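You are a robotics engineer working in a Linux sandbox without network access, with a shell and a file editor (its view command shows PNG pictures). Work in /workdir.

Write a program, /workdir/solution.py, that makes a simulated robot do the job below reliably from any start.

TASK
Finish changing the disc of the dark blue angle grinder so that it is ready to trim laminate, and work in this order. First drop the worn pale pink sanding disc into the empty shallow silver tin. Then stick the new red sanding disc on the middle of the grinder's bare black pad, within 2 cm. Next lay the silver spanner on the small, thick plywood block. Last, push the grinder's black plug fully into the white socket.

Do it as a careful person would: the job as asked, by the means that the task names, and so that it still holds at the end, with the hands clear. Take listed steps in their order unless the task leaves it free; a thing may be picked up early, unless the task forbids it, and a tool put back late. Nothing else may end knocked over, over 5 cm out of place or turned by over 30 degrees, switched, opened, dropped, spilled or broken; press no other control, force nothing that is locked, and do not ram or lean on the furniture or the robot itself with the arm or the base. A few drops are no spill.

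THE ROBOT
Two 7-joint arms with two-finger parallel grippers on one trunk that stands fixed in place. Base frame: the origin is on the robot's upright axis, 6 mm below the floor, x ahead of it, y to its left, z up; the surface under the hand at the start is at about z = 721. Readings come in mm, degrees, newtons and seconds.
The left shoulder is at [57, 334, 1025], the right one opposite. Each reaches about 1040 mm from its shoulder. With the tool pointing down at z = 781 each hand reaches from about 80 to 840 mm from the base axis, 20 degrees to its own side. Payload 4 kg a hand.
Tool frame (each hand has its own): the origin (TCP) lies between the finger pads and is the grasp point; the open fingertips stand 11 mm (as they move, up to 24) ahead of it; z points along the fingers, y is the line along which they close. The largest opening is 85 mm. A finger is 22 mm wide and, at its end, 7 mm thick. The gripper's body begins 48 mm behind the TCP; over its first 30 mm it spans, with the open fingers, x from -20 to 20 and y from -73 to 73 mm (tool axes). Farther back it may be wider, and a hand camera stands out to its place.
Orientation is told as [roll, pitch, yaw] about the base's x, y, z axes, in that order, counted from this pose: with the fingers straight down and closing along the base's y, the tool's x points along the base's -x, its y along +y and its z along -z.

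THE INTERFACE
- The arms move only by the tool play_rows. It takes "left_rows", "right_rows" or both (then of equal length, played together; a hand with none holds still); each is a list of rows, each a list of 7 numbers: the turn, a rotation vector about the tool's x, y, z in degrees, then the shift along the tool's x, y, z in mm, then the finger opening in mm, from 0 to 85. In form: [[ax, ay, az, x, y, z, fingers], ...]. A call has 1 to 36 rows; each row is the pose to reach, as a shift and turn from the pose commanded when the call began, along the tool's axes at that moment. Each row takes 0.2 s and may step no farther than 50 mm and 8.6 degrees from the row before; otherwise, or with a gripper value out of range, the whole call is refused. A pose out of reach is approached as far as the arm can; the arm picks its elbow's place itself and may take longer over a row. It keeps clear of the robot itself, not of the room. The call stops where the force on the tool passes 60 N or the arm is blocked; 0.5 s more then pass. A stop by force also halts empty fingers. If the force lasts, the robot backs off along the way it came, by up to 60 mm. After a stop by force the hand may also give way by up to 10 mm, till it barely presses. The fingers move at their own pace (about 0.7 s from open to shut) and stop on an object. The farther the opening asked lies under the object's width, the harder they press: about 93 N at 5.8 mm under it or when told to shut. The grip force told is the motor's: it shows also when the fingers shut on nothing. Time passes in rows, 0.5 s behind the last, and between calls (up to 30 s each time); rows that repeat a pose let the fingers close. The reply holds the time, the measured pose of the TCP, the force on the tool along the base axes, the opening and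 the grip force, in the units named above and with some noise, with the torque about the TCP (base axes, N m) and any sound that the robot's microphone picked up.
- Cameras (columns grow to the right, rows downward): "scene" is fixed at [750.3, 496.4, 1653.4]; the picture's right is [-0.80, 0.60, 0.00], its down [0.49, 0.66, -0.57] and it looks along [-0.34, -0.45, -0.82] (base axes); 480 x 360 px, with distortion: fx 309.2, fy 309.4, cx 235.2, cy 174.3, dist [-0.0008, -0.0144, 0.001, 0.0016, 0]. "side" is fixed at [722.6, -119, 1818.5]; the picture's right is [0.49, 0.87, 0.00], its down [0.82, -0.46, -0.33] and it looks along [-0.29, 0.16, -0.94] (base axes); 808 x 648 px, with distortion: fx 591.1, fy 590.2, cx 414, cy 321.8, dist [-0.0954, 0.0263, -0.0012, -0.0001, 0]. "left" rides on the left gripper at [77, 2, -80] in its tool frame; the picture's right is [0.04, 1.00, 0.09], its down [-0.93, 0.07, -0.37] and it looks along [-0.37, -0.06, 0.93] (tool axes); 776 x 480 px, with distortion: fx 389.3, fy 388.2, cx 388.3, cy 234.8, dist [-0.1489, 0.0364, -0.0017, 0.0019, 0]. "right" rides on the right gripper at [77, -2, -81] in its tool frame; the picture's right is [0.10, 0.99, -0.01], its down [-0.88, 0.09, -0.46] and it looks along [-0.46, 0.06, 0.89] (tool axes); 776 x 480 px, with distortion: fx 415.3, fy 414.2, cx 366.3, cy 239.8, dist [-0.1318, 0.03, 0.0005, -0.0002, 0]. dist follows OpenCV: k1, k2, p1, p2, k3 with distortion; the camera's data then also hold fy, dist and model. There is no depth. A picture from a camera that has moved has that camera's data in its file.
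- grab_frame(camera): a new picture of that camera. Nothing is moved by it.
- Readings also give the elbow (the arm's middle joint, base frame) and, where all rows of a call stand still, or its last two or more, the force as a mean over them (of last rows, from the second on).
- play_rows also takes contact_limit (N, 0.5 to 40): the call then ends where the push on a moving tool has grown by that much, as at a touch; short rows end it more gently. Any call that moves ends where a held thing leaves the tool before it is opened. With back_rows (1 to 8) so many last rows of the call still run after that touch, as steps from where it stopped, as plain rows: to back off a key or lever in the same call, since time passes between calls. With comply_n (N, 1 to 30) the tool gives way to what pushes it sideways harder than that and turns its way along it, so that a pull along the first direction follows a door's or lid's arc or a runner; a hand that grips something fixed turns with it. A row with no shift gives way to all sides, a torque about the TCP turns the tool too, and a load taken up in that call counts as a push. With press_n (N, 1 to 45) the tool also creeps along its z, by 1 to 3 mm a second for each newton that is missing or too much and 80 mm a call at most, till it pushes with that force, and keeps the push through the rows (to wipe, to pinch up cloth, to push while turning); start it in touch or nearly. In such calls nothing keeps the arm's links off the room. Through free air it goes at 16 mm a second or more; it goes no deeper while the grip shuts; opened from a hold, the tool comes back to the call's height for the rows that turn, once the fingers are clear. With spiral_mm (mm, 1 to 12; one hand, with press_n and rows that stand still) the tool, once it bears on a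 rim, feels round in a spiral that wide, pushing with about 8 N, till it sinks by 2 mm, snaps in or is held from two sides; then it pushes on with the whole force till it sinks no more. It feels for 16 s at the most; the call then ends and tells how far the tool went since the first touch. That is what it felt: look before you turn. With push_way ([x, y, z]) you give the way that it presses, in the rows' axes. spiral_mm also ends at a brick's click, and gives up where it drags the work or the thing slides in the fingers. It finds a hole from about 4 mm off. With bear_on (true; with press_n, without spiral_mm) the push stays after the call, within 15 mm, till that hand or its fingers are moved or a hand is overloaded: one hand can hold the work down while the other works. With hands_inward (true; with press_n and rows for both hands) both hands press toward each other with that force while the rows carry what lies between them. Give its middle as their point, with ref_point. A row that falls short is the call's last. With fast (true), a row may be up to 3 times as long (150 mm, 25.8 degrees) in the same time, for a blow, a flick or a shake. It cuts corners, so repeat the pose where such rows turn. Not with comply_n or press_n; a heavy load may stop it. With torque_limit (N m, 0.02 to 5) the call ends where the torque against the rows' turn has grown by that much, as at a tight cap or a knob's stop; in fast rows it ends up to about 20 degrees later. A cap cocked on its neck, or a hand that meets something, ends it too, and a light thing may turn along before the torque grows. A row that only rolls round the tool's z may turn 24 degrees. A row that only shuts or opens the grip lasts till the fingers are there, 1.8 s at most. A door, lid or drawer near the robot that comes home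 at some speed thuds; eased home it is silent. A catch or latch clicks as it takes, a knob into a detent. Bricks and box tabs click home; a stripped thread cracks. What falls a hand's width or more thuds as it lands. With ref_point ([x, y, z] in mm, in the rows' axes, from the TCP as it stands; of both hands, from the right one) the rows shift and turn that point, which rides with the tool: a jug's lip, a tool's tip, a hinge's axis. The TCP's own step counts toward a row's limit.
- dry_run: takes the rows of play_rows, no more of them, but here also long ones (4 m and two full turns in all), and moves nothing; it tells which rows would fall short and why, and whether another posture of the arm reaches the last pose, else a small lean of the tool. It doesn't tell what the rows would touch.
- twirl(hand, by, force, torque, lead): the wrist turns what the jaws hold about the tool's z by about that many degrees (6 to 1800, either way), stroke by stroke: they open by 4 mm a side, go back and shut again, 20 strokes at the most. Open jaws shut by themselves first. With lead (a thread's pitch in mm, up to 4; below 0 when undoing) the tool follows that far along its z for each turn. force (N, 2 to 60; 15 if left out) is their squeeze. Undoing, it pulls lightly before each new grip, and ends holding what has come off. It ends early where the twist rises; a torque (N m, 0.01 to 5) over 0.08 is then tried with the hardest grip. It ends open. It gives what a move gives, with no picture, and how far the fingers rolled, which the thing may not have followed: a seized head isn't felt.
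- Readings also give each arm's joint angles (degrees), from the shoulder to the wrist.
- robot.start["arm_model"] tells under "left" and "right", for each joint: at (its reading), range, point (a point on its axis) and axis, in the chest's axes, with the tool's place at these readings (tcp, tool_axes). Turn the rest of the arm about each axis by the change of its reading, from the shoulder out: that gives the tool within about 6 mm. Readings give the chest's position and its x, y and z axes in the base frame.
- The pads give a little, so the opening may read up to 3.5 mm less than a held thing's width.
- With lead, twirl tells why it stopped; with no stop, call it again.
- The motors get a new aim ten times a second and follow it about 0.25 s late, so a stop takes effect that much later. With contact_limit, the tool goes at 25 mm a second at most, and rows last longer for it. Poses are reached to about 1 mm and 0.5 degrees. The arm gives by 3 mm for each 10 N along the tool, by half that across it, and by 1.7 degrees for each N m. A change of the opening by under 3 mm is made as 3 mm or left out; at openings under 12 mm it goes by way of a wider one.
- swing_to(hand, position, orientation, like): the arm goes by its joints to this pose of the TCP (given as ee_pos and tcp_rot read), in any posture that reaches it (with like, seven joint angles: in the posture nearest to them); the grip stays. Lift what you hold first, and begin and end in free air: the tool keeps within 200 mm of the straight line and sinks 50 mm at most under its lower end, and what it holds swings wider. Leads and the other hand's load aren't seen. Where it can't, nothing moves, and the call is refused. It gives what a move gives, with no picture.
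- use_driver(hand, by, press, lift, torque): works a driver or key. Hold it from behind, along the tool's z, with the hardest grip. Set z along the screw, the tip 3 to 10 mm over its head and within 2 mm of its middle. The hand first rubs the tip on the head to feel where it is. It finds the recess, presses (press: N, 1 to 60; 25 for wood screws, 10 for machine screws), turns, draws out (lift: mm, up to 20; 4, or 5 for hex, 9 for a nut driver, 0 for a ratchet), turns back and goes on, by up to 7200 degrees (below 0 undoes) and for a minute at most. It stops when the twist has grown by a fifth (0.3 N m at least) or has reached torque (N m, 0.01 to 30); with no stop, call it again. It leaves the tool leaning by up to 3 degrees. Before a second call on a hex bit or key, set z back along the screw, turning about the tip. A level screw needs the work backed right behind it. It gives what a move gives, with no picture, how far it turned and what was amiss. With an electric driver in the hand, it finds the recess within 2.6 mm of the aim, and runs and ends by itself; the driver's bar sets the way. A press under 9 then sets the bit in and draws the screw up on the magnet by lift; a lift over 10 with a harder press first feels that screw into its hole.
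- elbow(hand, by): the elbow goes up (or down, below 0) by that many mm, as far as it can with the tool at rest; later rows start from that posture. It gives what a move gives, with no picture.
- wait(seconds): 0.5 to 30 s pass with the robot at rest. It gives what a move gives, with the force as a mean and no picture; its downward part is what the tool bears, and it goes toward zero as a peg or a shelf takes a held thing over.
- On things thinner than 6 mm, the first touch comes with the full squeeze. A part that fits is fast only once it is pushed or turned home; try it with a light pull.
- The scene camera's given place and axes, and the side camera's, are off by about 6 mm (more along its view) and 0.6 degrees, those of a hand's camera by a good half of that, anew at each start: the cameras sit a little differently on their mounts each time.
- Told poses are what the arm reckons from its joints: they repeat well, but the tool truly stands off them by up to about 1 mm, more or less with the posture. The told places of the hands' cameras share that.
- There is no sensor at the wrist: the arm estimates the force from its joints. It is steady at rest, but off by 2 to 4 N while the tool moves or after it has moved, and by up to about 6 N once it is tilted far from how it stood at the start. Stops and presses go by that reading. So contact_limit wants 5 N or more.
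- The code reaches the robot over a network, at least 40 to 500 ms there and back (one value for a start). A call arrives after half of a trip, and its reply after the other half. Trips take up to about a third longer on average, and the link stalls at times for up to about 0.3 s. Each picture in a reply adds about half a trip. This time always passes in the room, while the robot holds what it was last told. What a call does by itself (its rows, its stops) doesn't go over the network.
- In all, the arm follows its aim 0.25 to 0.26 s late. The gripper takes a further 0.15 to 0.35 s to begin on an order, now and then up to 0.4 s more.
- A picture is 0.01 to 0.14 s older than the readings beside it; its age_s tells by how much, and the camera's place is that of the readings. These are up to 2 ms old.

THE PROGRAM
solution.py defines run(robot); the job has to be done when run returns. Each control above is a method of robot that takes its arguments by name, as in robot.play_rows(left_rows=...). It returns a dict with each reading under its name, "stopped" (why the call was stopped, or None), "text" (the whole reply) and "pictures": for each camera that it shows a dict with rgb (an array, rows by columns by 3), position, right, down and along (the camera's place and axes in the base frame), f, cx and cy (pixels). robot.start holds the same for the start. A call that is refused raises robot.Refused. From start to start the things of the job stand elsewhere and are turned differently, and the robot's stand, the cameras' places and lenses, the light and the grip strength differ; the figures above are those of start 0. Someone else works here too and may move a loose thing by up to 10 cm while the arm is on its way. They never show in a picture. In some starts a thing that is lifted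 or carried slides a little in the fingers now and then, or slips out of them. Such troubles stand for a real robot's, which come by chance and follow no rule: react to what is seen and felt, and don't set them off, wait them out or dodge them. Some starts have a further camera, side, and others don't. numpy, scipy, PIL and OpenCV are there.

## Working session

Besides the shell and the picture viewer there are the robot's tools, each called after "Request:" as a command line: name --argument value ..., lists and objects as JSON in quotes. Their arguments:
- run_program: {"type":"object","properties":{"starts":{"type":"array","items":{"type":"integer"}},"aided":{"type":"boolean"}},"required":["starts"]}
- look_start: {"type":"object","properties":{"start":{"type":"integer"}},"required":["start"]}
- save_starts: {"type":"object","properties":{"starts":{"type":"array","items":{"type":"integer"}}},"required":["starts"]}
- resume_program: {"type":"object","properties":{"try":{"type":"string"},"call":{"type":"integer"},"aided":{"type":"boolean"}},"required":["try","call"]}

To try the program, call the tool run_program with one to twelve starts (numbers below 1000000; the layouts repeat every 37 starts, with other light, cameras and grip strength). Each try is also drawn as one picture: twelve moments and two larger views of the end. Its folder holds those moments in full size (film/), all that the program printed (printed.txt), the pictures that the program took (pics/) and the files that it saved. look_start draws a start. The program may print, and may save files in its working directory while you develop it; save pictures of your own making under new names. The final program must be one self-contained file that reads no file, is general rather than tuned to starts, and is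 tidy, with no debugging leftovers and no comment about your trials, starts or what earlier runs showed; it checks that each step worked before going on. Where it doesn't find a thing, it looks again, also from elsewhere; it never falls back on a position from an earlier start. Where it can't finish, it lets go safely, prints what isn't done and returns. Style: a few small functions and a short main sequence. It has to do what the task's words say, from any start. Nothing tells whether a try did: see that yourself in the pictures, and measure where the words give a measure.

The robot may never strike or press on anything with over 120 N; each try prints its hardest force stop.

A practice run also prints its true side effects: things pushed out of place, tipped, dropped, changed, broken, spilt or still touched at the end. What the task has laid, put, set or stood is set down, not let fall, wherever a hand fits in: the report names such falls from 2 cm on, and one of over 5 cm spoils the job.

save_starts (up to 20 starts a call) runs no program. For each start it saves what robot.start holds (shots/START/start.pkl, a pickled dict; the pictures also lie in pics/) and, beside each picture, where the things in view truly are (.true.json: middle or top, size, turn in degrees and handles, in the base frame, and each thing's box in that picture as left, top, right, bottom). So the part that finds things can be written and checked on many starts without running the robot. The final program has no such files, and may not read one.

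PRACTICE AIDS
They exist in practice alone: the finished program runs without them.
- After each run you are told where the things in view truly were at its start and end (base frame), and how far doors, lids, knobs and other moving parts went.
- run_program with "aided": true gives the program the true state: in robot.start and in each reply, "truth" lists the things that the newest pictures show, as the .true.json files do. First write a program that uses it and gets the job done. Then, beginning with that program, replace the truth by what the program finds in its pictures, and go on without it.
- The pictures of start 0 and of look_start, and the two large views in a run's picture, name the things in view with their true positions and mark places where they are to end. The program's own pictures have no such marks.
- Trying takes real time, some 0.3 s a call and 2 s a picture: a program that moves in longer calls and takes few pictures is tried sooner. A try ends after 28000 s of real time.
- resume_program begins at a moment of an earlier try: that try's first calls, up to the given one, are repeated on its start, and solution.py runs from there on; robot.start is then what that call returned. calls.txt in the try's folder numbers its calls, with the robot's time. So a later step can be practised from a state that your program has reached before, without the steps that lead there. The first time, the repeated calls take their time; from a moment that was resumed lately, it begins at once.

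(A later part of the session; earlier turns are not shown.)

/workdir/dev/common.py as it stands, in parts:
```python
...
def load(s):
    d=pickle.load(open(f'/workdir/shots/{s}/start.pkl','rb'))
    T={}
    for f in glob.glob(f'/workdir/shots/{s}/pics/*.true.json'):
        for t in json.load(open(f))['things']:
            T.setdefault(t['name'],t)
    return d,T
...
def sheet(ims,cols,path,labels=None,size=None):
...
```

```bash
cd /workdir && cat dev/lab.py dev/common.py dev/pics.py dev/c1.py dev/keep.sh; cat dev/p4.py; cat dev/p12.py; cat dev/p11.py
```

```text
from common import *
import sys,time
np.set_printoptions(suppress=True,linewidth=200,precision=2)
LOG={}
def log(k,*a): LOG[k]=a
for f in sorted(glob.glob('/workdir/src/[a-z]_*.py')): exec(compile(open(f).read(),f,'exec'))
class FA:
    def __init__(s,h): s.hand=h; s.camera_error=np.zeros(6)
def ids(): return [int(a) for a in sys.argv[1:] if a.isdigit()] or sorted(int(os.path.basename(f)[:-4]) for f in glob.glob('/workdir/data/*.pkl'))
def data(s,cal=True):
    S=pickle.load(open(f'/workdir/data/{s}.pkl','rb')); arms={h:FA(h) for h in('left','right')}; V=[]
    cf=f'/workdir/data/{s}.cal'; c=pickle.load(open(cf,'rb')) if cal and os.path.exists(cf) else None
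    for p in S:
        a=arms[p['hand']]; a.pose=p['pose']; a.width=p['width']; p['rgb']=cv2.imdecode(p['png'],1)
        if c: a.camera_error=c[p['hand']]
        v=View(a,p); v.tag=p['tag']; v.rgb=p['rgb']; v.truth=p['truth']; v.pose=p['pose']; v.pic=p; V.append(v)
    sv=[v for v in V if v.tag=='survey']
    if not c:
        z=calibrate(sv,list(arms.values())); c={h:a.camera_error for h,a in arms.items()}; c['z']=z; pickle.dump(c,open(cf,'wb'))
        for v in V: v.correct(v.arm.camera_error)
    return sv,V,sv[-1].truth,c['z']
def top(t): return np.array(t['top'] if 'top' in t else [*t['centre'][:2],t['foot_top_z'][1]],float)
def posts(T,z,skip=()):
    P=[]
    for n in ('used sanding disc','new coarse disc','shallow tin','wood stain tin','small wax polish tin','cut-off glue bottle'):
        if n in T and n not in skip: t=T[n]; P.append([*t['centre'][:2],t['foot_top_z'][0],t['foot_top_z'][1],t['size'][0]/2+3])
    return P
def draw(v,f,half=55,out=240,rgb=None):
    u,w=v.project(f.place); h=half*v.lens[0,0]/((f.place-v.place)@v.axes[:,2]); k=out/(2*h)
    im=cv2.warpAffine(v.rgb,np.array([[k,0,out/2-k*u],[0,k,out/2-k*w]]),(out,out),flags=cv2.INTER_CUBIC)
    P,_,off,st=trace_edges(f,v,1)
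    for p,o,a in zip((v.project(P)-[u,w])*k+out/2,off,st): cv2.circle(im,(int(p[0]+.5),int(p[1]+.5)),1,(0,255,0) if a>.5 and abs(o)<1.2 else (255,0,0),-1)
    return im
import pickle, json, glob, os, numpy as np, cv2
def load(s):
    d=pickle.load(open(f'/workdir/shots/{s}/start.pkl','rb'))
    T={}
    for f in glob.glob(f'/workdir/shots/{s}/pics/*.true.json'):
        for t in json.load(open(f))['things']:
            T.setdefault(t['name'],t)
    return d,T
def starts():
    return sorted(int(os.path.basename(p)) for p in glob.glob('/workdir/shots/*'))
def sheet(ims,cols,path,labels=None,size=None):
    if size is None: size=(ims[0].shape[1],ims[0].shape[0])
    out=[]
    for i,im in enumerate(ims):
        im=cv2.resize(im,size,interpolation=cv2.INTER_AREA if im.shape[1]>size[0] else cv2.INTER_CUBIC).copy()
        if im.ndim==2: im=np.dstack([im]*3)
        if labels is not None: cv2.putText(im,str(labels[i]),(4,16),cv2.FONT_HERSHEY_SIMPLEX,0.55,(255,255,0),2)
        out.append(im)
    while len(out)%cols: out.append(np.zeros_like(out[0]))
    rows=[np.hstack(out[i:i+cols]) for i in range(0,len(out),cols)]
    cv2.imwrite(path,np.vstack(rows)[:,:,::-1])
def proj(p,P):
    P=np.atleast_2d(np.asarray(P,float))-p['position']
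    x=P@p['right']; y=P@p['down']; z=P@p['along']
    x=x/z;y=y/z; k1,k2,p1,p2,k3=p['dist']; r=x*x+y*y
    s=1+k1*r+k2*r*r+k3*r**3
    return np.c_[p['f']*(x*s+2*p1*x*y+p2*(r+2*x*x))+p['cx'], p['fy']*(y*s+p1*(r+2*y*y)+2*p2*x*y)+p['cy']]
def crop(p,P,half_mm,out=200):
    u,v=proj(p,P)[0]; z=(np.array(P)-p['position'])@p['along']; h=half_mm*p['f']/z
    s=out/(2*h); M=np.array([[s,0,out/2-s*u],[0,s,out/2-s*v]])
    return cv2.warpAffine(p['rgb'],M,(out,out),flags=cv2.INTER_CUBIC)
def ray(p,uv):
    K=np.array([[p['f'],0,p['cx']],[0,p['fy'],p['cy']],[0,0,1]])
    n=cv2.undistortPointsIter(np.array(uv,float).reshape(-1,1,2),K,np.array(p['dist'],float),None,None,(3,50,1e-9))[:,0]
    d=n[:,:1]*p['right']+n[:,1:]*p['down']+p['along']; return d/np.linalg.norm(d,axis=1)[:,None]
def tri(obs):
    A=np.zeros((3,3));b=np.zeros(3)
    for p,uv in obs:
        d=ray(p,uv)[0]; M=np.eye(3)-np.outer(d,d); A+=M; b+=M@p['position']
    return np.linalg.solve(A,b)
def onz(p,uv,z):
    d=ray(p,uv); return p['position']+d*((z-p['position'][2])/d[:,2:])
import sys
from common import *
run=sorted(glob.glob(f'/workdir/runs/{int(sys.argv[1]):03d}_*'))[0]
fs=[f for f in sorted(glob.glob(run+'/pics/*.png')) if not os.path.basename(f).startswith('000')]
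a=int(sys.argv[2]) if len(sys.argv)>2 else 0; b=int(sys.argv[3]) if len(sys.argv)>3 else len(fs)
cols=int(sys.argv[4]) if len(sys.argv)>4 else 3
print(len(fs),'pictures'); fs=fs[a:b]; w=min(776,1860//cols)
sheet([cv2.imread(f)[:,:,::-1] for f in fs],cols,'/tmp/a.png',[f'{a+i}:'+os.path.basename(f)[:-4] for i,f in enumerate(fs)],(w,w*480//776))
import pickle
def log(*a): pass
SURVEY=[(440,380,10,0,0),(440,200,0,0,0),(370,60,0,0,0),(470,60,80,0,0),(400,500,30,0,0),(480,440,275,0,0)]
def run(robot):
    arms=[Arm(robot,h) for h in('left','right')]; shots=[]; truth={t['name']:t for t in robot.start['truth']}
    def look(a,tag):
        r=robot.grab_frame(camera=a.hand); p=dict(r['pictures'][a.hand]); p['png']=cv2.imencode('.png',p.pop('rgb'))[1]
        truth.update({t['name']:t for t in r['truth']})
        shots.append(dict(p,tag=tag,hand=a.hand,pose=a.pose.copy(),width=a.width,truth=dict(truth)))
    try:
        for a in arms:
            a.go(at_height(a.pose,max(a.pose[2],1100)))
            a.unwind(pose_at([430,a.side*280,1120])); print(a.joints.round(),end=' ')
            a.go(pose_at([450,a.side*450,1140],30*a.side))
        for a in arms:
            for x,y,yaw,l,t in SURVEY:
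                p=pose_at([x,y*a.side,1140],yaw*a.side,l,t*a.side); a.go(p); look(a,'survey')
                if np.abs(a.pose-p).max()>3: print('short',(a.pose-p).round(),a.joints.round())
        a=arms[1]; z0=truth['plywood block']['foot_top_z'][0]
        obs=[[0,0,2000,130],[60,-330,1100,90],[0,0,z0+130,5000]]
        for name,yaws in(('grinder plug',(0,-90,-180,-270)),('socket',(-180,-90,0))):
            P=np.array(truth[name]['centre'])
            for y in yaws:
                op=[(abs(dy)/3+abs(d-100)/5,[pose_at([*(P-heading(y+dy)*d)[:2],z0+180],y+dy)]) for dy in range(-45,46,15) for d in(100,70,40)]
                try: a.go(*a.choose(op,obs)); look(a,name)
                except Trouble as e: print(name,y,str(e)[:60])
        a.go(at_height(a.pose,z0+300))
    finally:
        pickle.dump(shots,open('shots.pkl','wb'))
for f in /workdir/runs/*/shots.pkl; do s=${f%/shots.pkl}; s=${s##*_start}; mv $f /workdir/data/$s.pkl; done; ls /workdir/data | tr '\n' ' '
exec(open('lab.py').read())
N={'used sanding disc':WORN,'new coarse disc':NEW,'grinder pad face':PAD,'shallow tin':TIN,'plywood block':BLOCK,'socket':SOCKET,'spanner':SPANNER,'amber screw tub':TUB,'grinder plug':PLUG}
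only=[a for a in sys.argv[1:] if not a.isdigit()]
if only: N={n:k for n,k in N.items() if any(o in n for o in only)}
R={n:[] for n in N}
for s in ids():
    sv,V,T,z=data(s)
    for n,k in N.items():
        if n not in T: continue
        t0=time.time(); f=find(k,sv,z); e=f.place-top(T[n])
        row=[*e,wrap(bearing(f.axes[:,0])-T[n]['yaw'],180) if k.period else 0,f.scale*np.ptp(k.outline[:,0])-T[n]['size'][0],LOG['rough'][0],LOG['rough'][1],LOG['rough'][1]/LOG['rough'][0],f.support,time.time()-t0]
        if np.abs(e[:2]).max()>12: print('BAD',s,n,np.array(row))
        else: R[n].append(row)
for n in N: print(n,'\n',np.min(R[n],0),'\n',np.max(R[n],0))
exec(open('lab.py').read())
for s in ids():
    sv,V,T,z=data(s); W=[v.without(posts(T,z)) for v in V if v.tag=='grinder plug']; t=W[-1].truth['grinder plug']
    f=fit_plug(np.array([*t['centre'][:2],z+28]),W,t['size'][1]/38); fl=np.array(LOG['flips'][0]).ravel()
    m=[v.without(posts(T,z,['cut-off glue bottle'])) for v in sv]
    b=list(search(BOTTLE,m,[level_grid((600,0),(330,600),z+8)],[.9,1,1.1],2))
    g=list(search(GRINDER,m,[level_grid(top(T['grinder pad face']),(220,220),z+40)],[1],2))
    d=find(WORN,sv,z,T['used sanding disc']['centre'],(80,80)); m=[v.without([[*d.place,d.place[2],49*d.scale+1]]) for v in sv]
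    st=best_fits((d._replace(place=d.place+20*heading(a),scale=d.scale*1.09) for a in range(0,360,20)),m,[20,20,1,0,0,0,.01],(5,3,2,1))
    print(s,fl,'| bottle',(b[0].place-T['cut-off glue bottle']['centre'])[:2],'%.2f %.2f'%(b[0].support,b[1].support),'| grinder',(g[0].place-top(T['grinder pad face']))[:2],'%.2f'%g[0].support,'| stand',(st[0].place-T['wood stain tin']['centre'])[:2].round(),'%.2f'%st[0].support)
exec(open('lab.py').read())
for s in ids():
    sv,V,T,z=data(s); t=T['grinder plug']; c=np.array(t['centre']); sv=[v.without(posts(T,z)) for v in sv]; o=[]; t0=time.time()
    for r in search(PLUG,sv,[level_grid((580,-200),(330,450),z+28)],[.9,1,1.1,1.2],3):
        f=fit_plug(r.place,sv,t['size'][1]/38); o.append('%.2f %.2f d%.0f tilt %.0f |'%(r.support,f.support,np.linalg.norm(f.place-9.5*f.axes[:,2]-c),np.degrees(np.arccos(f.axes[2,2]))))
    print(s,t['tilt'],*o,round(time.time()-t0))
```

View /workdir/start0/pics/000_side.png

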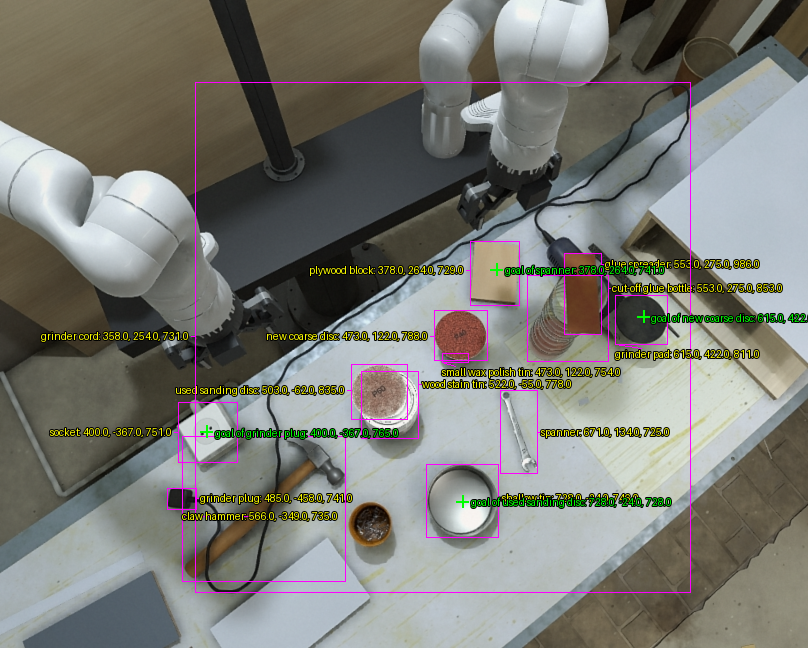

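```bash
cd /workdir && ls runs && cat dev/base0.py dev/e3.py dev/e4.py dev/e7.py; cat dev/e2.py; python3 -c "
import sys; sys.path.insert(0,'dev')
from common import *
d,T=load(0)
for n,t in T.items(): print({k:v for k,v in t.items() if k!='box'})
"
```

```text
003_start0
004_start0
005_start0
006_start0
007_start0
008_start0
009_start0
010_start9
011_start35
011_start7
012_start7
013_start7
014_start7
015_start7
016_start11
016_start30
016_start5
017_start0
017_start14
017_start16
017_start2
017_start22
017_start23
017_start25
017_start3
017_start33
017_start34
017_start36
017_start9
import numpy as np, cv2, pickle, time
from scipy.spatial.transform import Rotation as Rot
DOWN = np.diag([-1.0, 1.0, -1.0])
UP = np.array([0,0,1.0])
def unit(v): 
    v=np.asarray(v,float); return v/np.linalg.norm(v)
def rpy(r,p,y): return Rot.from_euler('xyz',[r,p,y],degrees=True).as_matrix()@DOWN
def to_rpy(R): return Rot.from_matrix(R@DOWN).as_euler('xyz',degrees=True)
def heading(a): return np.array([np.cos(np.radians(a)),np.sin(np.radians(a)),0])
def turn(axis,a): return Rot.from_rotvec(unit(axis)*np.radians(a)).as_matrix()
def frame(z,y):
    z=unit(z); x=unit(np.cross(y,z)); return np.c_[x,np.cross(z,x),z]
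class Rig:
    def __init__(s,robot):
        s.robot=robot; s.verbose=True; s.last=robot.start; s.open={h:min(85,robot.start[h+'_width']) for h in('left','right')}
        s.truth={}; s.note(robot.start); s.shots=[]
    def note(s,r):
        if 'time_s' in r: s.last=r
        for t in r.get('truth',[]) or []: s.truth[t['name']]=t
        return r
    def pose(s,h): return np.array(s.last[h+'_ee_pos'],float), rpy(*s.last[h+'_tcp_rot'])
    def move(s,h,p=None,R=None,w=None,step=40,astep=7,hold=0,**kw):
        p0,R0=s.pose(h)
        p=p0 if p is None else np.asarray(p,float); R=R0 if R is None else R
        if w is not None: s.open[h]=w
        d=R0.T@(p-p0); a=Rot.from_matrix(R0.T@R).as_rotvec(degrees=True)
        n=int(max(1,np.ceil(np.linalg.norm(d)/step),np.ceil(np.linalg.norm(a)/astep)))
        if n+hold>36:
            s.move(h,(p+p0)/2,R0@Rot.from_rotvec(a/2,degrees=True).as_matrix(),w,step,astep,0,**kw)
            return s.move(h,p,R,w,step,astep,hold,**kw)
        rows=[[*(a*k/n),*(d*k/n),s.open[h]] for k in range(1,n+1)]
        rows+= [rows[-1]]*hold
        r=s.note(s.robot.play_rows(**{h+'_rows':[[float(x) for x in q] for q in rows]},**kw))
        pp,RR=s.pose(h)
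        if s.verbose: print(f'{h} t={r["time_s"]} to',p.round(1),'err',(pp-p).round(1),round(Rot.from_matrix(RR.T@R).magnitude()*57.3,1),'w',r[h+'_width'],r[h+'_grasp_force'],'F',r[h+'_ft_force'],'q',np.round(r[h+'_joint angles']).astype(int),(r['stopped'] or '')[:90])
        return r
    def look(s,c):
        r=s.note(s.robot.grab_frame(camera=c)); p=r['pictures'][c]; return p
def sd(az,pitch): return turn(heading(az-90),90-pitch)@rpy(0,0,90+az)
def snd(r): print('   extra',{k:v for k,v in r.items() if not k.startswith(('left','right','chest','truth','pict','text','time'))})
def run(robot):
    g=Rig(robot); g.open['left']=0
    P=np.array([615,422,817.]); az=-15; pitch=25; R=sd(az,pitch); z=R[:,2]; H=heading(az)
    g.move('left',[430,80,1050],sd(35,30))
    g.move('left',[480,200,1150],sd(10,55))
    g.move('left',[540,440,1150],sd(az,55))
    far=P+H*(47.5-16); tcp=far-z*(47.5+61)
    g.move('left',tcp+[0,0,60],sd(az,40)); g.move('left',tcp+[0,0,15],R)
    g.move('left',tcp+[0,0,1],R,step=5)
    g.move('left',w=14,hold=2)
    for k in (1,2,3,4):
        a=np.radians(pitch-7*k); edge=far-H*95*np.cos(a)+UP*95*np.sin(a)
        snd(g.move('left',edge-z*13+R[:,1]*7*np.sign(R[2,1]),R,step=5))
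    snd(g.move('left',g.pose('left')[0]-H*25,R,step=25)); g.look('left'); say(g,'new coarse disc','grinder pad face')
    g.move('left',w=0,hold=2)
    def nudge():
        D=np.array(g.truth['new coarse disc']['centre']); tip=D-H*47.5+UP*3
        g.move('left',tip-z*24-H*10,R,step=15)
        snd(g.move('left',tip-z*24+H*5,R,step=3,contact_limit=6)); g.look('left'); say(g,'new coarse disc','grinder pad face')
        g.move('left',tip-z*24-H*10,R,step=15)
    nudge()
    R2=sd(az,90)
    g.move('left',g.pose('left')[0]+UP*60,R); g.move('left',P+UP*60,R2); g.move('left',P+UP*30,R2)
    snd(g.move('left',hold=12,press_n=15)); g.look('left'); say(g,'new coarse disc','grinder pad face')
    g.move('left',P+UP*60,R2); g.move('left',P-H*90+UP*60,R)
    nudge()
def snd(r): print('   extra',{k:v for k,v in r.items() if not k.startswith(('left_','right_','chest','truth','pict','text','time','right joints'))})
def run(robot):
    g=Rig(robot); g.pose0={h:g.pose(h) for h in('left','right')}
    T=g.truth['grinder plug']; P=np.array(T['centre']); S=g.truth['socket']; C=np.array(S['centre'])+[0,0,11]
    cord=T['yaw']-90; d=(S['yaw']-cord+90)%180-90
    psi=min([cord+k*180 for k in range(-3,3)],key=lambda a:abs(a+d/2+130)); psi2=psi+d; print(cord,psi,psi2)
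    g.move('right',P+[0,0,200],rpy(0,0,psi/2),w=50); g.move('right',P+[0,0,130],rpy(0,0,psi))
    top=P[2]+T['size'][2]/2
    g.move('right',[P[0],P[1],top-17+24],rpy(0,0,psi),step=15); g.look('right')
    r=g.move('right',w=0,hold=2); g.look('right'); say(g,'grinder plug')
    if r['right_width']<20: return
    g.move('right',g.pose('right')[0]+[0,0,100],step=20)
    g.move('right',C+[0,0,100],rpy(0,0,psi2),step=20); g.look('right'); say(g,'grinder plug')
    g.move('right',C+[0,0,56],rpy(0,0,psi2),step=20); g.look('right'); say(g,'grinder plug')
    d=C-np.array(g.truth['grinder plug']['centre']); d[2]=0
    g.move('right',g.pose('right')[0]+np.clip(d,-8,8)+[2.5,0,0],rpy(0,0,psi2))
    snd(g.move('right',hold=5,press_n=20,spiral_mm=5)); g.look('right'); say(g,'grinder plug')
    for f in (28,36,45):
        snd(g.move('right',hold=10,press_n=f)); g.look('scene'); say(g,'grinder plug')
    g.move('right',w=60,hold=2); g.move('right',g.pose('right')[0]+[0,0,80]); g.look('right'); say(g,'grinder plug','socket')
def run(robot):
    g=Rig(robot); g.open['right']=0; g.look('scene'); g.verbose=False
    S=g.truth['socket']; C=np.array(S['centre'])+[0,0,11]
    def trial(psi,dy,tx,ty,off,sp=6,home=False):
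        R=turn([1,0,0],tx)@turn([0,1,0],ty)@rpy(0,0,psi+dy)
        tip=C+[*off,6]
        g.move('right',tip-R[:,2]*48.3+[0,0,20],R); g.move('right',tip-R[:,2]*48.3,R); g.move('right',tip-R[:,2]*48.3,R)
        t0=g.last['time_s']; way=[float(x) for x in R.T@[0,0,-1]]
        r=g.move('right',hold=5,press_n=12,spiral_mm=sp,push_way=way)
        print((psi,dy,tx,ty,off),'dt %.1f'%(r['time_s']-t0),r.get('the right tool went since the first touch'),r.get('heard'),r['right_ft_force'],r['right_ft_torque'],(r['stopped'] or '')[30:70])
        if home:
            r=g.move('right',hold=10,press_n=42,push_way=way); g.look('scene'); print(r.get('heard'),r['right_ft_force']); say(g,'grinder plug')
        r=g.move('right',g.pose('right')[0]+[0,0,45],step=10)
        if r['stopped']: print(r['stopped'])
        if home: g.look('scene'); say(g,'grinder plug'); print(g.pose('right')[0])
    g.move('right',C+[0,0,100],rpy(0,0,4),step=20)
    for a in [(4,0,0,0,(0,0)),(4,5,0,0,(0,0)),(4,10,0,0,(0,0)),(4,-14,0,0,(0,0)),(4,5,0,0,(2,-2)),(4,0,0,0,(0,4.5)),(4,0,0,0,(-5,3),9),(4,0,5,0,(1,1)),(4,0,0,5,(1,1)),(4,0,-10,0,(1,1)),(4,0,0,-10,(1,1))]:
        trial(*a)
    g.move('right',C+[0,0,100],rpy(0,0,-86),step=20);g.move('right',C+[0,0,100],rpy(0,0,-176),step=20)
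    trial(-176,3,4,4,(1,1),6,True)
    g.look('right')
def pinch(g,h,D,r,az,pitch,depth=11):
    Rd=rpy(0,0,90+az); R=turn(heading(az-90),90-pitch)@Rd; z=R[:,2]
    far=D+heading(az)*32; tip=far-z*(32+r-depth)+[0,0,1.5]
    w=2*(tip[2]-D[2])+16
    g.move(h,tip-z*24-heading(az)*50+[0,0,150],R,w=w)
    g.move(h,tip-z*24-heading(az)*50,R)
    g.move(h,tip-z*24,R,step=10); g.look(h)
    g.move(h,w=0,hold=2); g.look(h)
def run(robot):
    g=Rig(robot); K={h:Kin(robot.start,h) for h in('left','right')}; g.pose0={h:g.pose(h) for h in K}
    D=np.array(g.truth['used sanding disc']['centre']); Tn=np.array(g.truth['shallow tin']['centre'])
    g.move('right',[520,-450,1100])
    az=15; Rd=rpy(0,0,90+az)
    g.move('left',D-heading(az)*110+[0,0,250],Rd,w=30)
    pinch(g,'left',D,47.5,az,5); say(g,'used sanding disc','wood stain tin')
    g.move('left',g.pose('left')[0]+[0,0,50],step=15); g.look('left'); say(g,'used sanding disc','wood stain tin')
    R2=turn(heading(az-90),30)@Rd
    g.move('left',Tn+[0,0,200]-heading(az)*20,R2); 
    g.move('left',Tn+[0,0,85]-heading(az)*20,R2); g.look('left'); say(g,'used sanding disc')
    r=g.move('left',w=30,hold=2); g.look('left'); say(g,'used sanding disc','shallow tin')
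    g.move('left',Tn+[0,0,200]-heading(az)*50,R2)
    D=np.array(g.truth['new coarse disc']['centre']); az=35
    g.move('left',D-heading(az)*110+[0,0,200],turn(heading(az-90),80)@rpy(0,0,90+az))
    pinch(g,'left',D,47.5,az,10,10); say(g,'new coarse disc','small wax polish tin')
    g.move('left',g.pose('left')[0]+[0,0,50],step=15); g.look('left'); say(g,'new coarse disc','small wax polish tin')
{'name': 'used sanding disc', 'centre': [503.0, -62.0, 835.0], 'size': [95.0, 95.0, 1.0], 'yaw': 97.0, 'tilt': 0, 'foot_top_z': [834.0, 835.0]}
{'name': 'shallow tin', 'centre': [728.0, -24.0, 746.0], 'size': [123.0, 120.0, 49.0], 'yaw': -179.0, 'tilt': 0, 'foot_top_z': [721.0, 770.0]}
{'name': 'new coarse disc', 'centre': [473.0, 122.0, 788.0], 'size': [95.0, 95.0, 1.0], 'yaw': 97.0, 'tilt': 0, 'foot_top_z': [787.0, 789.0]}
{'name': 'grinder pad face', 'top': [615.0, 422.0, 817.0], 'size': [99.0, 99.0], 'yaw': 97.0}
{'name': 'spanner', 'centre': [671.0, 134.0, 725.0], 'size': [157.0, 27.0, 8.0], 'yaw': -13.0, 'tilt': 1, 'foot_top_z': [720.0, 730.0], 'handles': [[672.0, 133.0, 725.0]]}
{'name': 'plywood block', 'centre': [378.0, 264.0, 729.0], 'size': [127.0, 91.0, 16.0], 'yaw': -35.0, 'tilt': 0, 'foot_top_z': [721.0, 738.0]}
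{'name': 'grinder plug', 'centre': [485.0, -458.0, 741.0], 'size': [34.0, 38.0, 41.0], 'yaw': 147.0, 'tilt': 14, 'foot_top_z': [717.0, 766.0]}
{'name': 'socket', 'centre': [400.0, -367.0, 751.0], 'size': [84.0, 84.0, 22.0], 'yaw': 97.0, 'tilt': 0, 'foot_top_z': [740.0, 762.0]}
{'name': 'glue spreader', 'centre': [553.0, 275.0, 986.0], 'size': [133.0, 50.0, 1.0], 'yaw': 149.0, 'tilt': 0, 'foot_top_z': [986.0, 987.0]}
{'name': 'cut-off glue bottle', 'centre': [553.0, 275.0, 853.0], 'size': [81.0, 79.0, 264.0], 'yaw': 124.0, 'tilt': 0, 'foot_top_z': [721.0, 986.0]}
{'name': 'small wax polish tin', 'centre': [473.0, 122.0, 754.0], 'size': [68.0, 68.0, 66.0], 'yaw': 97.0, 'tilt': 0, 'foot_top_z': [721.0, 787.0]}
{'name': 'wood stain tin', 'centre': [522.0, -55.0, 778.0], 'size': [103.0, 103.0, 113.0], 'yaw': 97.0, 'tilt': 0, 'foot_top_z': [721.0, 834.0]}
{'name': 'grinder cord', 'centre': [358.0, 254.0, 731.0], 'corners': [[174.0, 912.0, 723.0], [499.0, -437.0, 759.0], [671.0, -440.0, 757.0], [208.0, 919.0, 724.0]], 'top_z': 763.0}
{'name': 'claw hammer', 'centre': [566.0, -349.0, 735.0], 'size': [314.0, 120.0, 28.0], 'yaw': 104.0, 'tilt': 1, 'foot_top_z': [719.0, 751.0], 'handles': [[586.0, -421.0, 736.0]]}
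{'name': 'grinder switch', 'centre': [526.0, 380.0, 750.0], 'handles': [[532.0, 377.0, 750.0]], 'moves': 'slides', 'axis': [0.99, 0.12, 0.0], 'now': 0.0, 'shut_open': [0.0, 10.0]}
{'name': 'grinder pad', 'centre': [615.0, 422.0, 811.0], 'moves': 'turns', 'axis': [0.0, 0.0, 1.0], 'pivot': [615.0, 422.0, 809.0], 'now': 0.0, 'shut_open': [0.0, 360.0]}
```

```bash
cd /workdir/dev && cat > t6.py <<'E'
from common import *
N=['used sanding disc','shallow tin','new coarse disc','grinder pad face','spanner','plywood block','grinder plug','socket','cut-off glue bottle','amber screw tub']
print(N)
names=set()
for s in range(37):
    d,T=load(s); names|=set(T)
    print('%2d'%s,' | '.join('%4d %4d'%tuple((T[n].get('centre') or T[n]['top'])[:2])+(' %4d'%T[n]['yaw'] if n in('spanner','grinder plug') else '') if n in T else '    -    ' for n in N))
print(names)
E
python3 t6.py
```

```text
['used sanding disc', 'shallow tin', 'new coarse disc', 'grinder pad face', 'spanner', 'plywood block', 'grinder plug', 'socket', 'cut-off glue bottle', 'amber screw tub']
 0  503  -62 |  728  -24 |  473  122 |  615  422 |  671  134  -13 |  378  264 |  485 -458  147 |  400 -367 |  553  275 |     -    
 1  540 -113 |  757 -128 |  536   71 |  716  343 |  680   30   13 |  442  202 |  438 -159  142 |  399 -395 |  706  200 |     -    
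 2  535 -134 |  741 -133 |  512   46 |  660  334 |  718   35 -149 |  437  188 |  487 -215  -22 |  425 -427 |  652  144 |     -    
 3  591 -128 |  796 -110 |  570   77 |  748  400 |  819   71  -96 |  508  190 |  521 -240   37 |  459 -459 |  695  175 |     -    
 4  522 -125 |  724 -160 |  525   59 |  715  324 |  680   10   47 |  484  191 |  433 -457 -169 |  370 -402 |  713  211 |     -    
 5  535  -63 |  781   39 |  510  138 |  678  458 |  790  162  171 |  410  291 |  462  -82   75 |  411 -390 |  688  292 |     -    
 6  540 -166 |  783 -145 |  548   21 |  750  287 |  648  -81 -104 |  518  165 |  422 -293  -14 |  376 -444 |  710  124 |     -    
 7  538 -132 |  771 -134 |  516   48 |  668  332 |  701   16 -135 |  478  222 |  476 -287  -86 |  424 -423 |  701  212 |  717 -248
 8  575  -71 |  751  -70 |  556  129 |  731  442 |  790  136 -149 |  504  266 |  459 -286  145 |  443 -392 |  731  323 |     -    
 9  553 -124 |  747 -136 |  529   59 |  681  352 |  660   17  134 |  533  196 |  522 -201 -138 |  440 -423 |  654  179 |     -    
10  495 -109 |  729  -60 |  484   78 |  658  362 |  636   92 -142 |  374  187 |  423 -295   87 |  360 -402 |  595  243 |     -    
11  509  -19 |  742  -42 |  503  165 |  681  441 |  646  126   81 |  402  206 |  432 -115  116 |  369 -305 |  610  340 |  677 -183
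12  530 -111 |  772 -104 |  508   75 |  663  370 |  702   85   72 |  490  216 |  430 -243 -111 |  414 -412 |  644  195 |  682 -243
13  570  -76 |  752  -95 |  549  132 |  729  461 |  728  132 -101 |  477  265 |  435 -175 -105 |  435 -413 |  661  260 |     -    
14  517  -96 |  688 -110 |  496   93 |  656  392 |  723  108  137 |  402  255 |  425  -89  -29 |  397 -402 |  595  257 |     -    
15  535 -103 |  755 -111 |  514   78 |  666  365 |  706   39  100 |  459  251 |  486 -311 -119 |  421 -397 |  659  193 |     -    
16  546 -119 |  703 -122 |  523   61 |  674  348 |  731   14 -171 |  438  210 |  409 -215  -82 |  434 -412 |  676  161 |     -    
17  535 -111 |  789    7 |  532   77 |  720  355 |  637   -6   94 |  439  229 |  440  -66  179 |  386 -400 |  726  231 |  702 -246
18  569 -130 |  802 -154 |  567   71 |  766  369 |  727  -16 -178 |  561  206 |  550 -222  111 |  412 -440 |  765  250 |     -    
19  501 -145 |  713 -186 |  503   65 |  717  374 |  772    3  157 |  521  220 |  392 -331  -95 |  332 -466 |  696  226 |     -    
20  534 -107 |  699 -133 |  531   77 |  713  349 |  693    3 -121 |  505  212 |  463 -171 -126 |  390 -390 |  700  219 |     -    
21  514  -62 |  719   10 |  502  119 |  668  397 |  745  100  167 |  418  249 |  410 -200  -24 |  385 -347 |  592  251 |     -    
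22  532  -81 |  788  -13 |  503  127 |  670  462 |  637   35  121 |  467  271 |  500 -256  125 |  410 -423 |  679  263 |  732 -231
23  502  -49 |  674  -65 |  478  130 |  626  418 |  681  116   48 |  444  236 |  395 -236  102 |  392 -342 |  622  286 |     -    
24  495 -133 |  733 -150 |  491   73 |  694  379 |  734   49  -60 |  410  222 |  394 -192  171 |  336 -451 |  622  193 |  652 -283
25  566 -211 |  798 -256 |  578  -11 |  798  270 |  724  -83 -171 |  532  140 |  470 -354  145 |  387 -507 |  779  147 |     -    
26  515 -131 |  736 -135 |  506   71 |  697  378 |  644    2  -20 |  388  213 |  462 -258  -36 |  366 -449 |  622  198 |     -    
27  507  -33 |  714  -61 |  514  150 |  711  412 |  608   57    0 |  469  310 |  386  -68   54 |  348 -307 |  619  262 |     -    
28  503 -158 |  751  -26 |  499   27 |  682  300 |  651  -13   78 |  515  187 |  427 -268  103 |  358 -442 |  661  169 |     -    
29  579 -149 |  829  -69 |  557   52 |  729  368 |  793   74 -152 |  431  124 |  458 -212   -6 |  451 -472 |  687  180 |     -    
30  535 -236 |  812 -288 |  543  -31 |  763  262 |  754  -68   41 |  544  123 |  509 -346  127 |  358 -545 |  713   58 |     -    
31  530 -142 |  740 -144 |  535   42 |  730  305 |  696  -47 -163 |  541  185 |  410 -207 -110 |  372 -418 |  680  128 |     -    
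32  501  -59 |  669  -63 |  477  119 |  623  405 |  631  110 -134 |  411  240 |  371 -146  -77 |  392 -350 |  626  249 |  643 -178
33  530 -159 |  682 -178 |  537   28 |  737  297 |  643  -24   53 |  420   33 |  347  -57  -97 |  369 -440 |  685  132 |  689 -306
34  529 -202 |  766 -244 |  537  -13 |  740  256 |  773  -48   -4 |  423   89 |  404 -187  137 |  364 -483 |  638  140 |  674 -392
35  499 -199 |  749 -230 |  498    6 |  706  309 |  705    5 -101 |  401  175 |  472 -310  -36 |  335 -515 |  662  131 |     -    
36     -     |     -     |     -     |     -     |     -     |     -     |     -     |     -     |     -     |     -    
{'glue spreader', 'shallow tin', 'new coarse disc', 'cut-off glue bottle', 'grinder switch', 'grinder plug', 'flat file', 'plywood block', 'used sanding disc', 'amber screw tub', 'grinder pad', 'claw hammer', 'laminate chip', 'spanner', 'angle grinder', 'socket', 'small wax polish tin', 'grinder pad face', 'wood stain tin', 'grinder cord'}
```

```bash
cd /workdir/dev && cat > t7.py <<'E'
from common import *
ims=[];L=[]
for s in (3,5,9,22,33,12):
    d,T=load(s); p=d['pictures']
    k='side' if 'side' in p else 'scene'
    ims.append(p[k]['rgb']);L.append(s)
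sheet(ims,3,'/tmp/a.png',L,(620,480))
E
python3 t7.py; (time python3 p4.py) 2>&1 | tail -40
```

```text
BAD 22 grinder plug [125.66 723.17 -19.38   0.     6.66   0.18   0.12   0.7    0.42   0.31]
BAD 33 grinder plug [345.49 367.69 -11.51   0.     3.46   0.16   0.07   0.41   0.49   0.32]
used sanding disc 
 [-0.79 -0.94 -3.42  0.   -2.24  0.49  0.02  0.03  0.55  0.94] 
 [ 2.95  1.35  3.46  0.   -0.11  0.69  0.1   0.17  0.85  2.42]
new coarse disc 
 [-1.49 -1.91 -2.22  0.   -2.72  0.76  0.02  0.02  0.94  0.93] 
 [ 0.67  0.71  3.28  0.   -1.3   0.92  0.08  0.1   0.99  2.1 ]
grinder pad face 
 [-2.22 -1.52 -8.01  0.   -4.82  0.19  0.05  0.06  0.54  0.88] 
 [ 2.73  1.06  2.12  0.   -3.65  0.79  0.16  0.38  0.97  2.14]
shallow tin 
 [-1.81 -1.63 -4.56  0.   -5.97  0.43  0.14  0.26  0.58  0.3 ] 
 [ 1.2   2.29  1.06  0.   -4.24  0.58  0.29  0.56  0.95  0.98]
plywood block 
 [-1.99 -1.42 -3.19 -0.56 -0.56  0.47  0.03  0.05  0.84  2.13] 
 [1.24 0.51 2.7  0.37 0.52 0.67 0.59 0.88 0.95 6.51]
socket 
 [-1.43 -1.55 -3.94 -0.44 -6.77  0.36  0.14  0.23  0.66  3.1 ] 
 [0.49 0.7  2.97 0.59 5.36 0.67 0.19 0.47 0.96 8.28]
spanner 
 [ -3.65 -11.93  -7.21  -2.79 -25.99   0.3    0.21   0.5    0.66   6.59] 
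 [10.86  4.41 -2.4   0.55 -1.71  0.51  0.32  0.91  0.82 16.5 ]
amber screw tub 
 [-0.69 -1.32 -1.47  0.   -4.09  0.44  0.02  0.03  0.58  0.92] 
 [ 0.2   1.45  0.82  0.   -2.68  0.78  0.04  0.07  0.98  1.4 ]
grinder plug 
 [ -6.85  -5.73 -27.34   0.     3.37   0.23   0.13   0.23   0.46   0.31] 
 [ 3.51  5.52 -9.55  0.   10.38  0.59  0.25  0.98  0.79  0.55]

real	5m51.034s
user	4m1.470s
sys	0m5.305s
```

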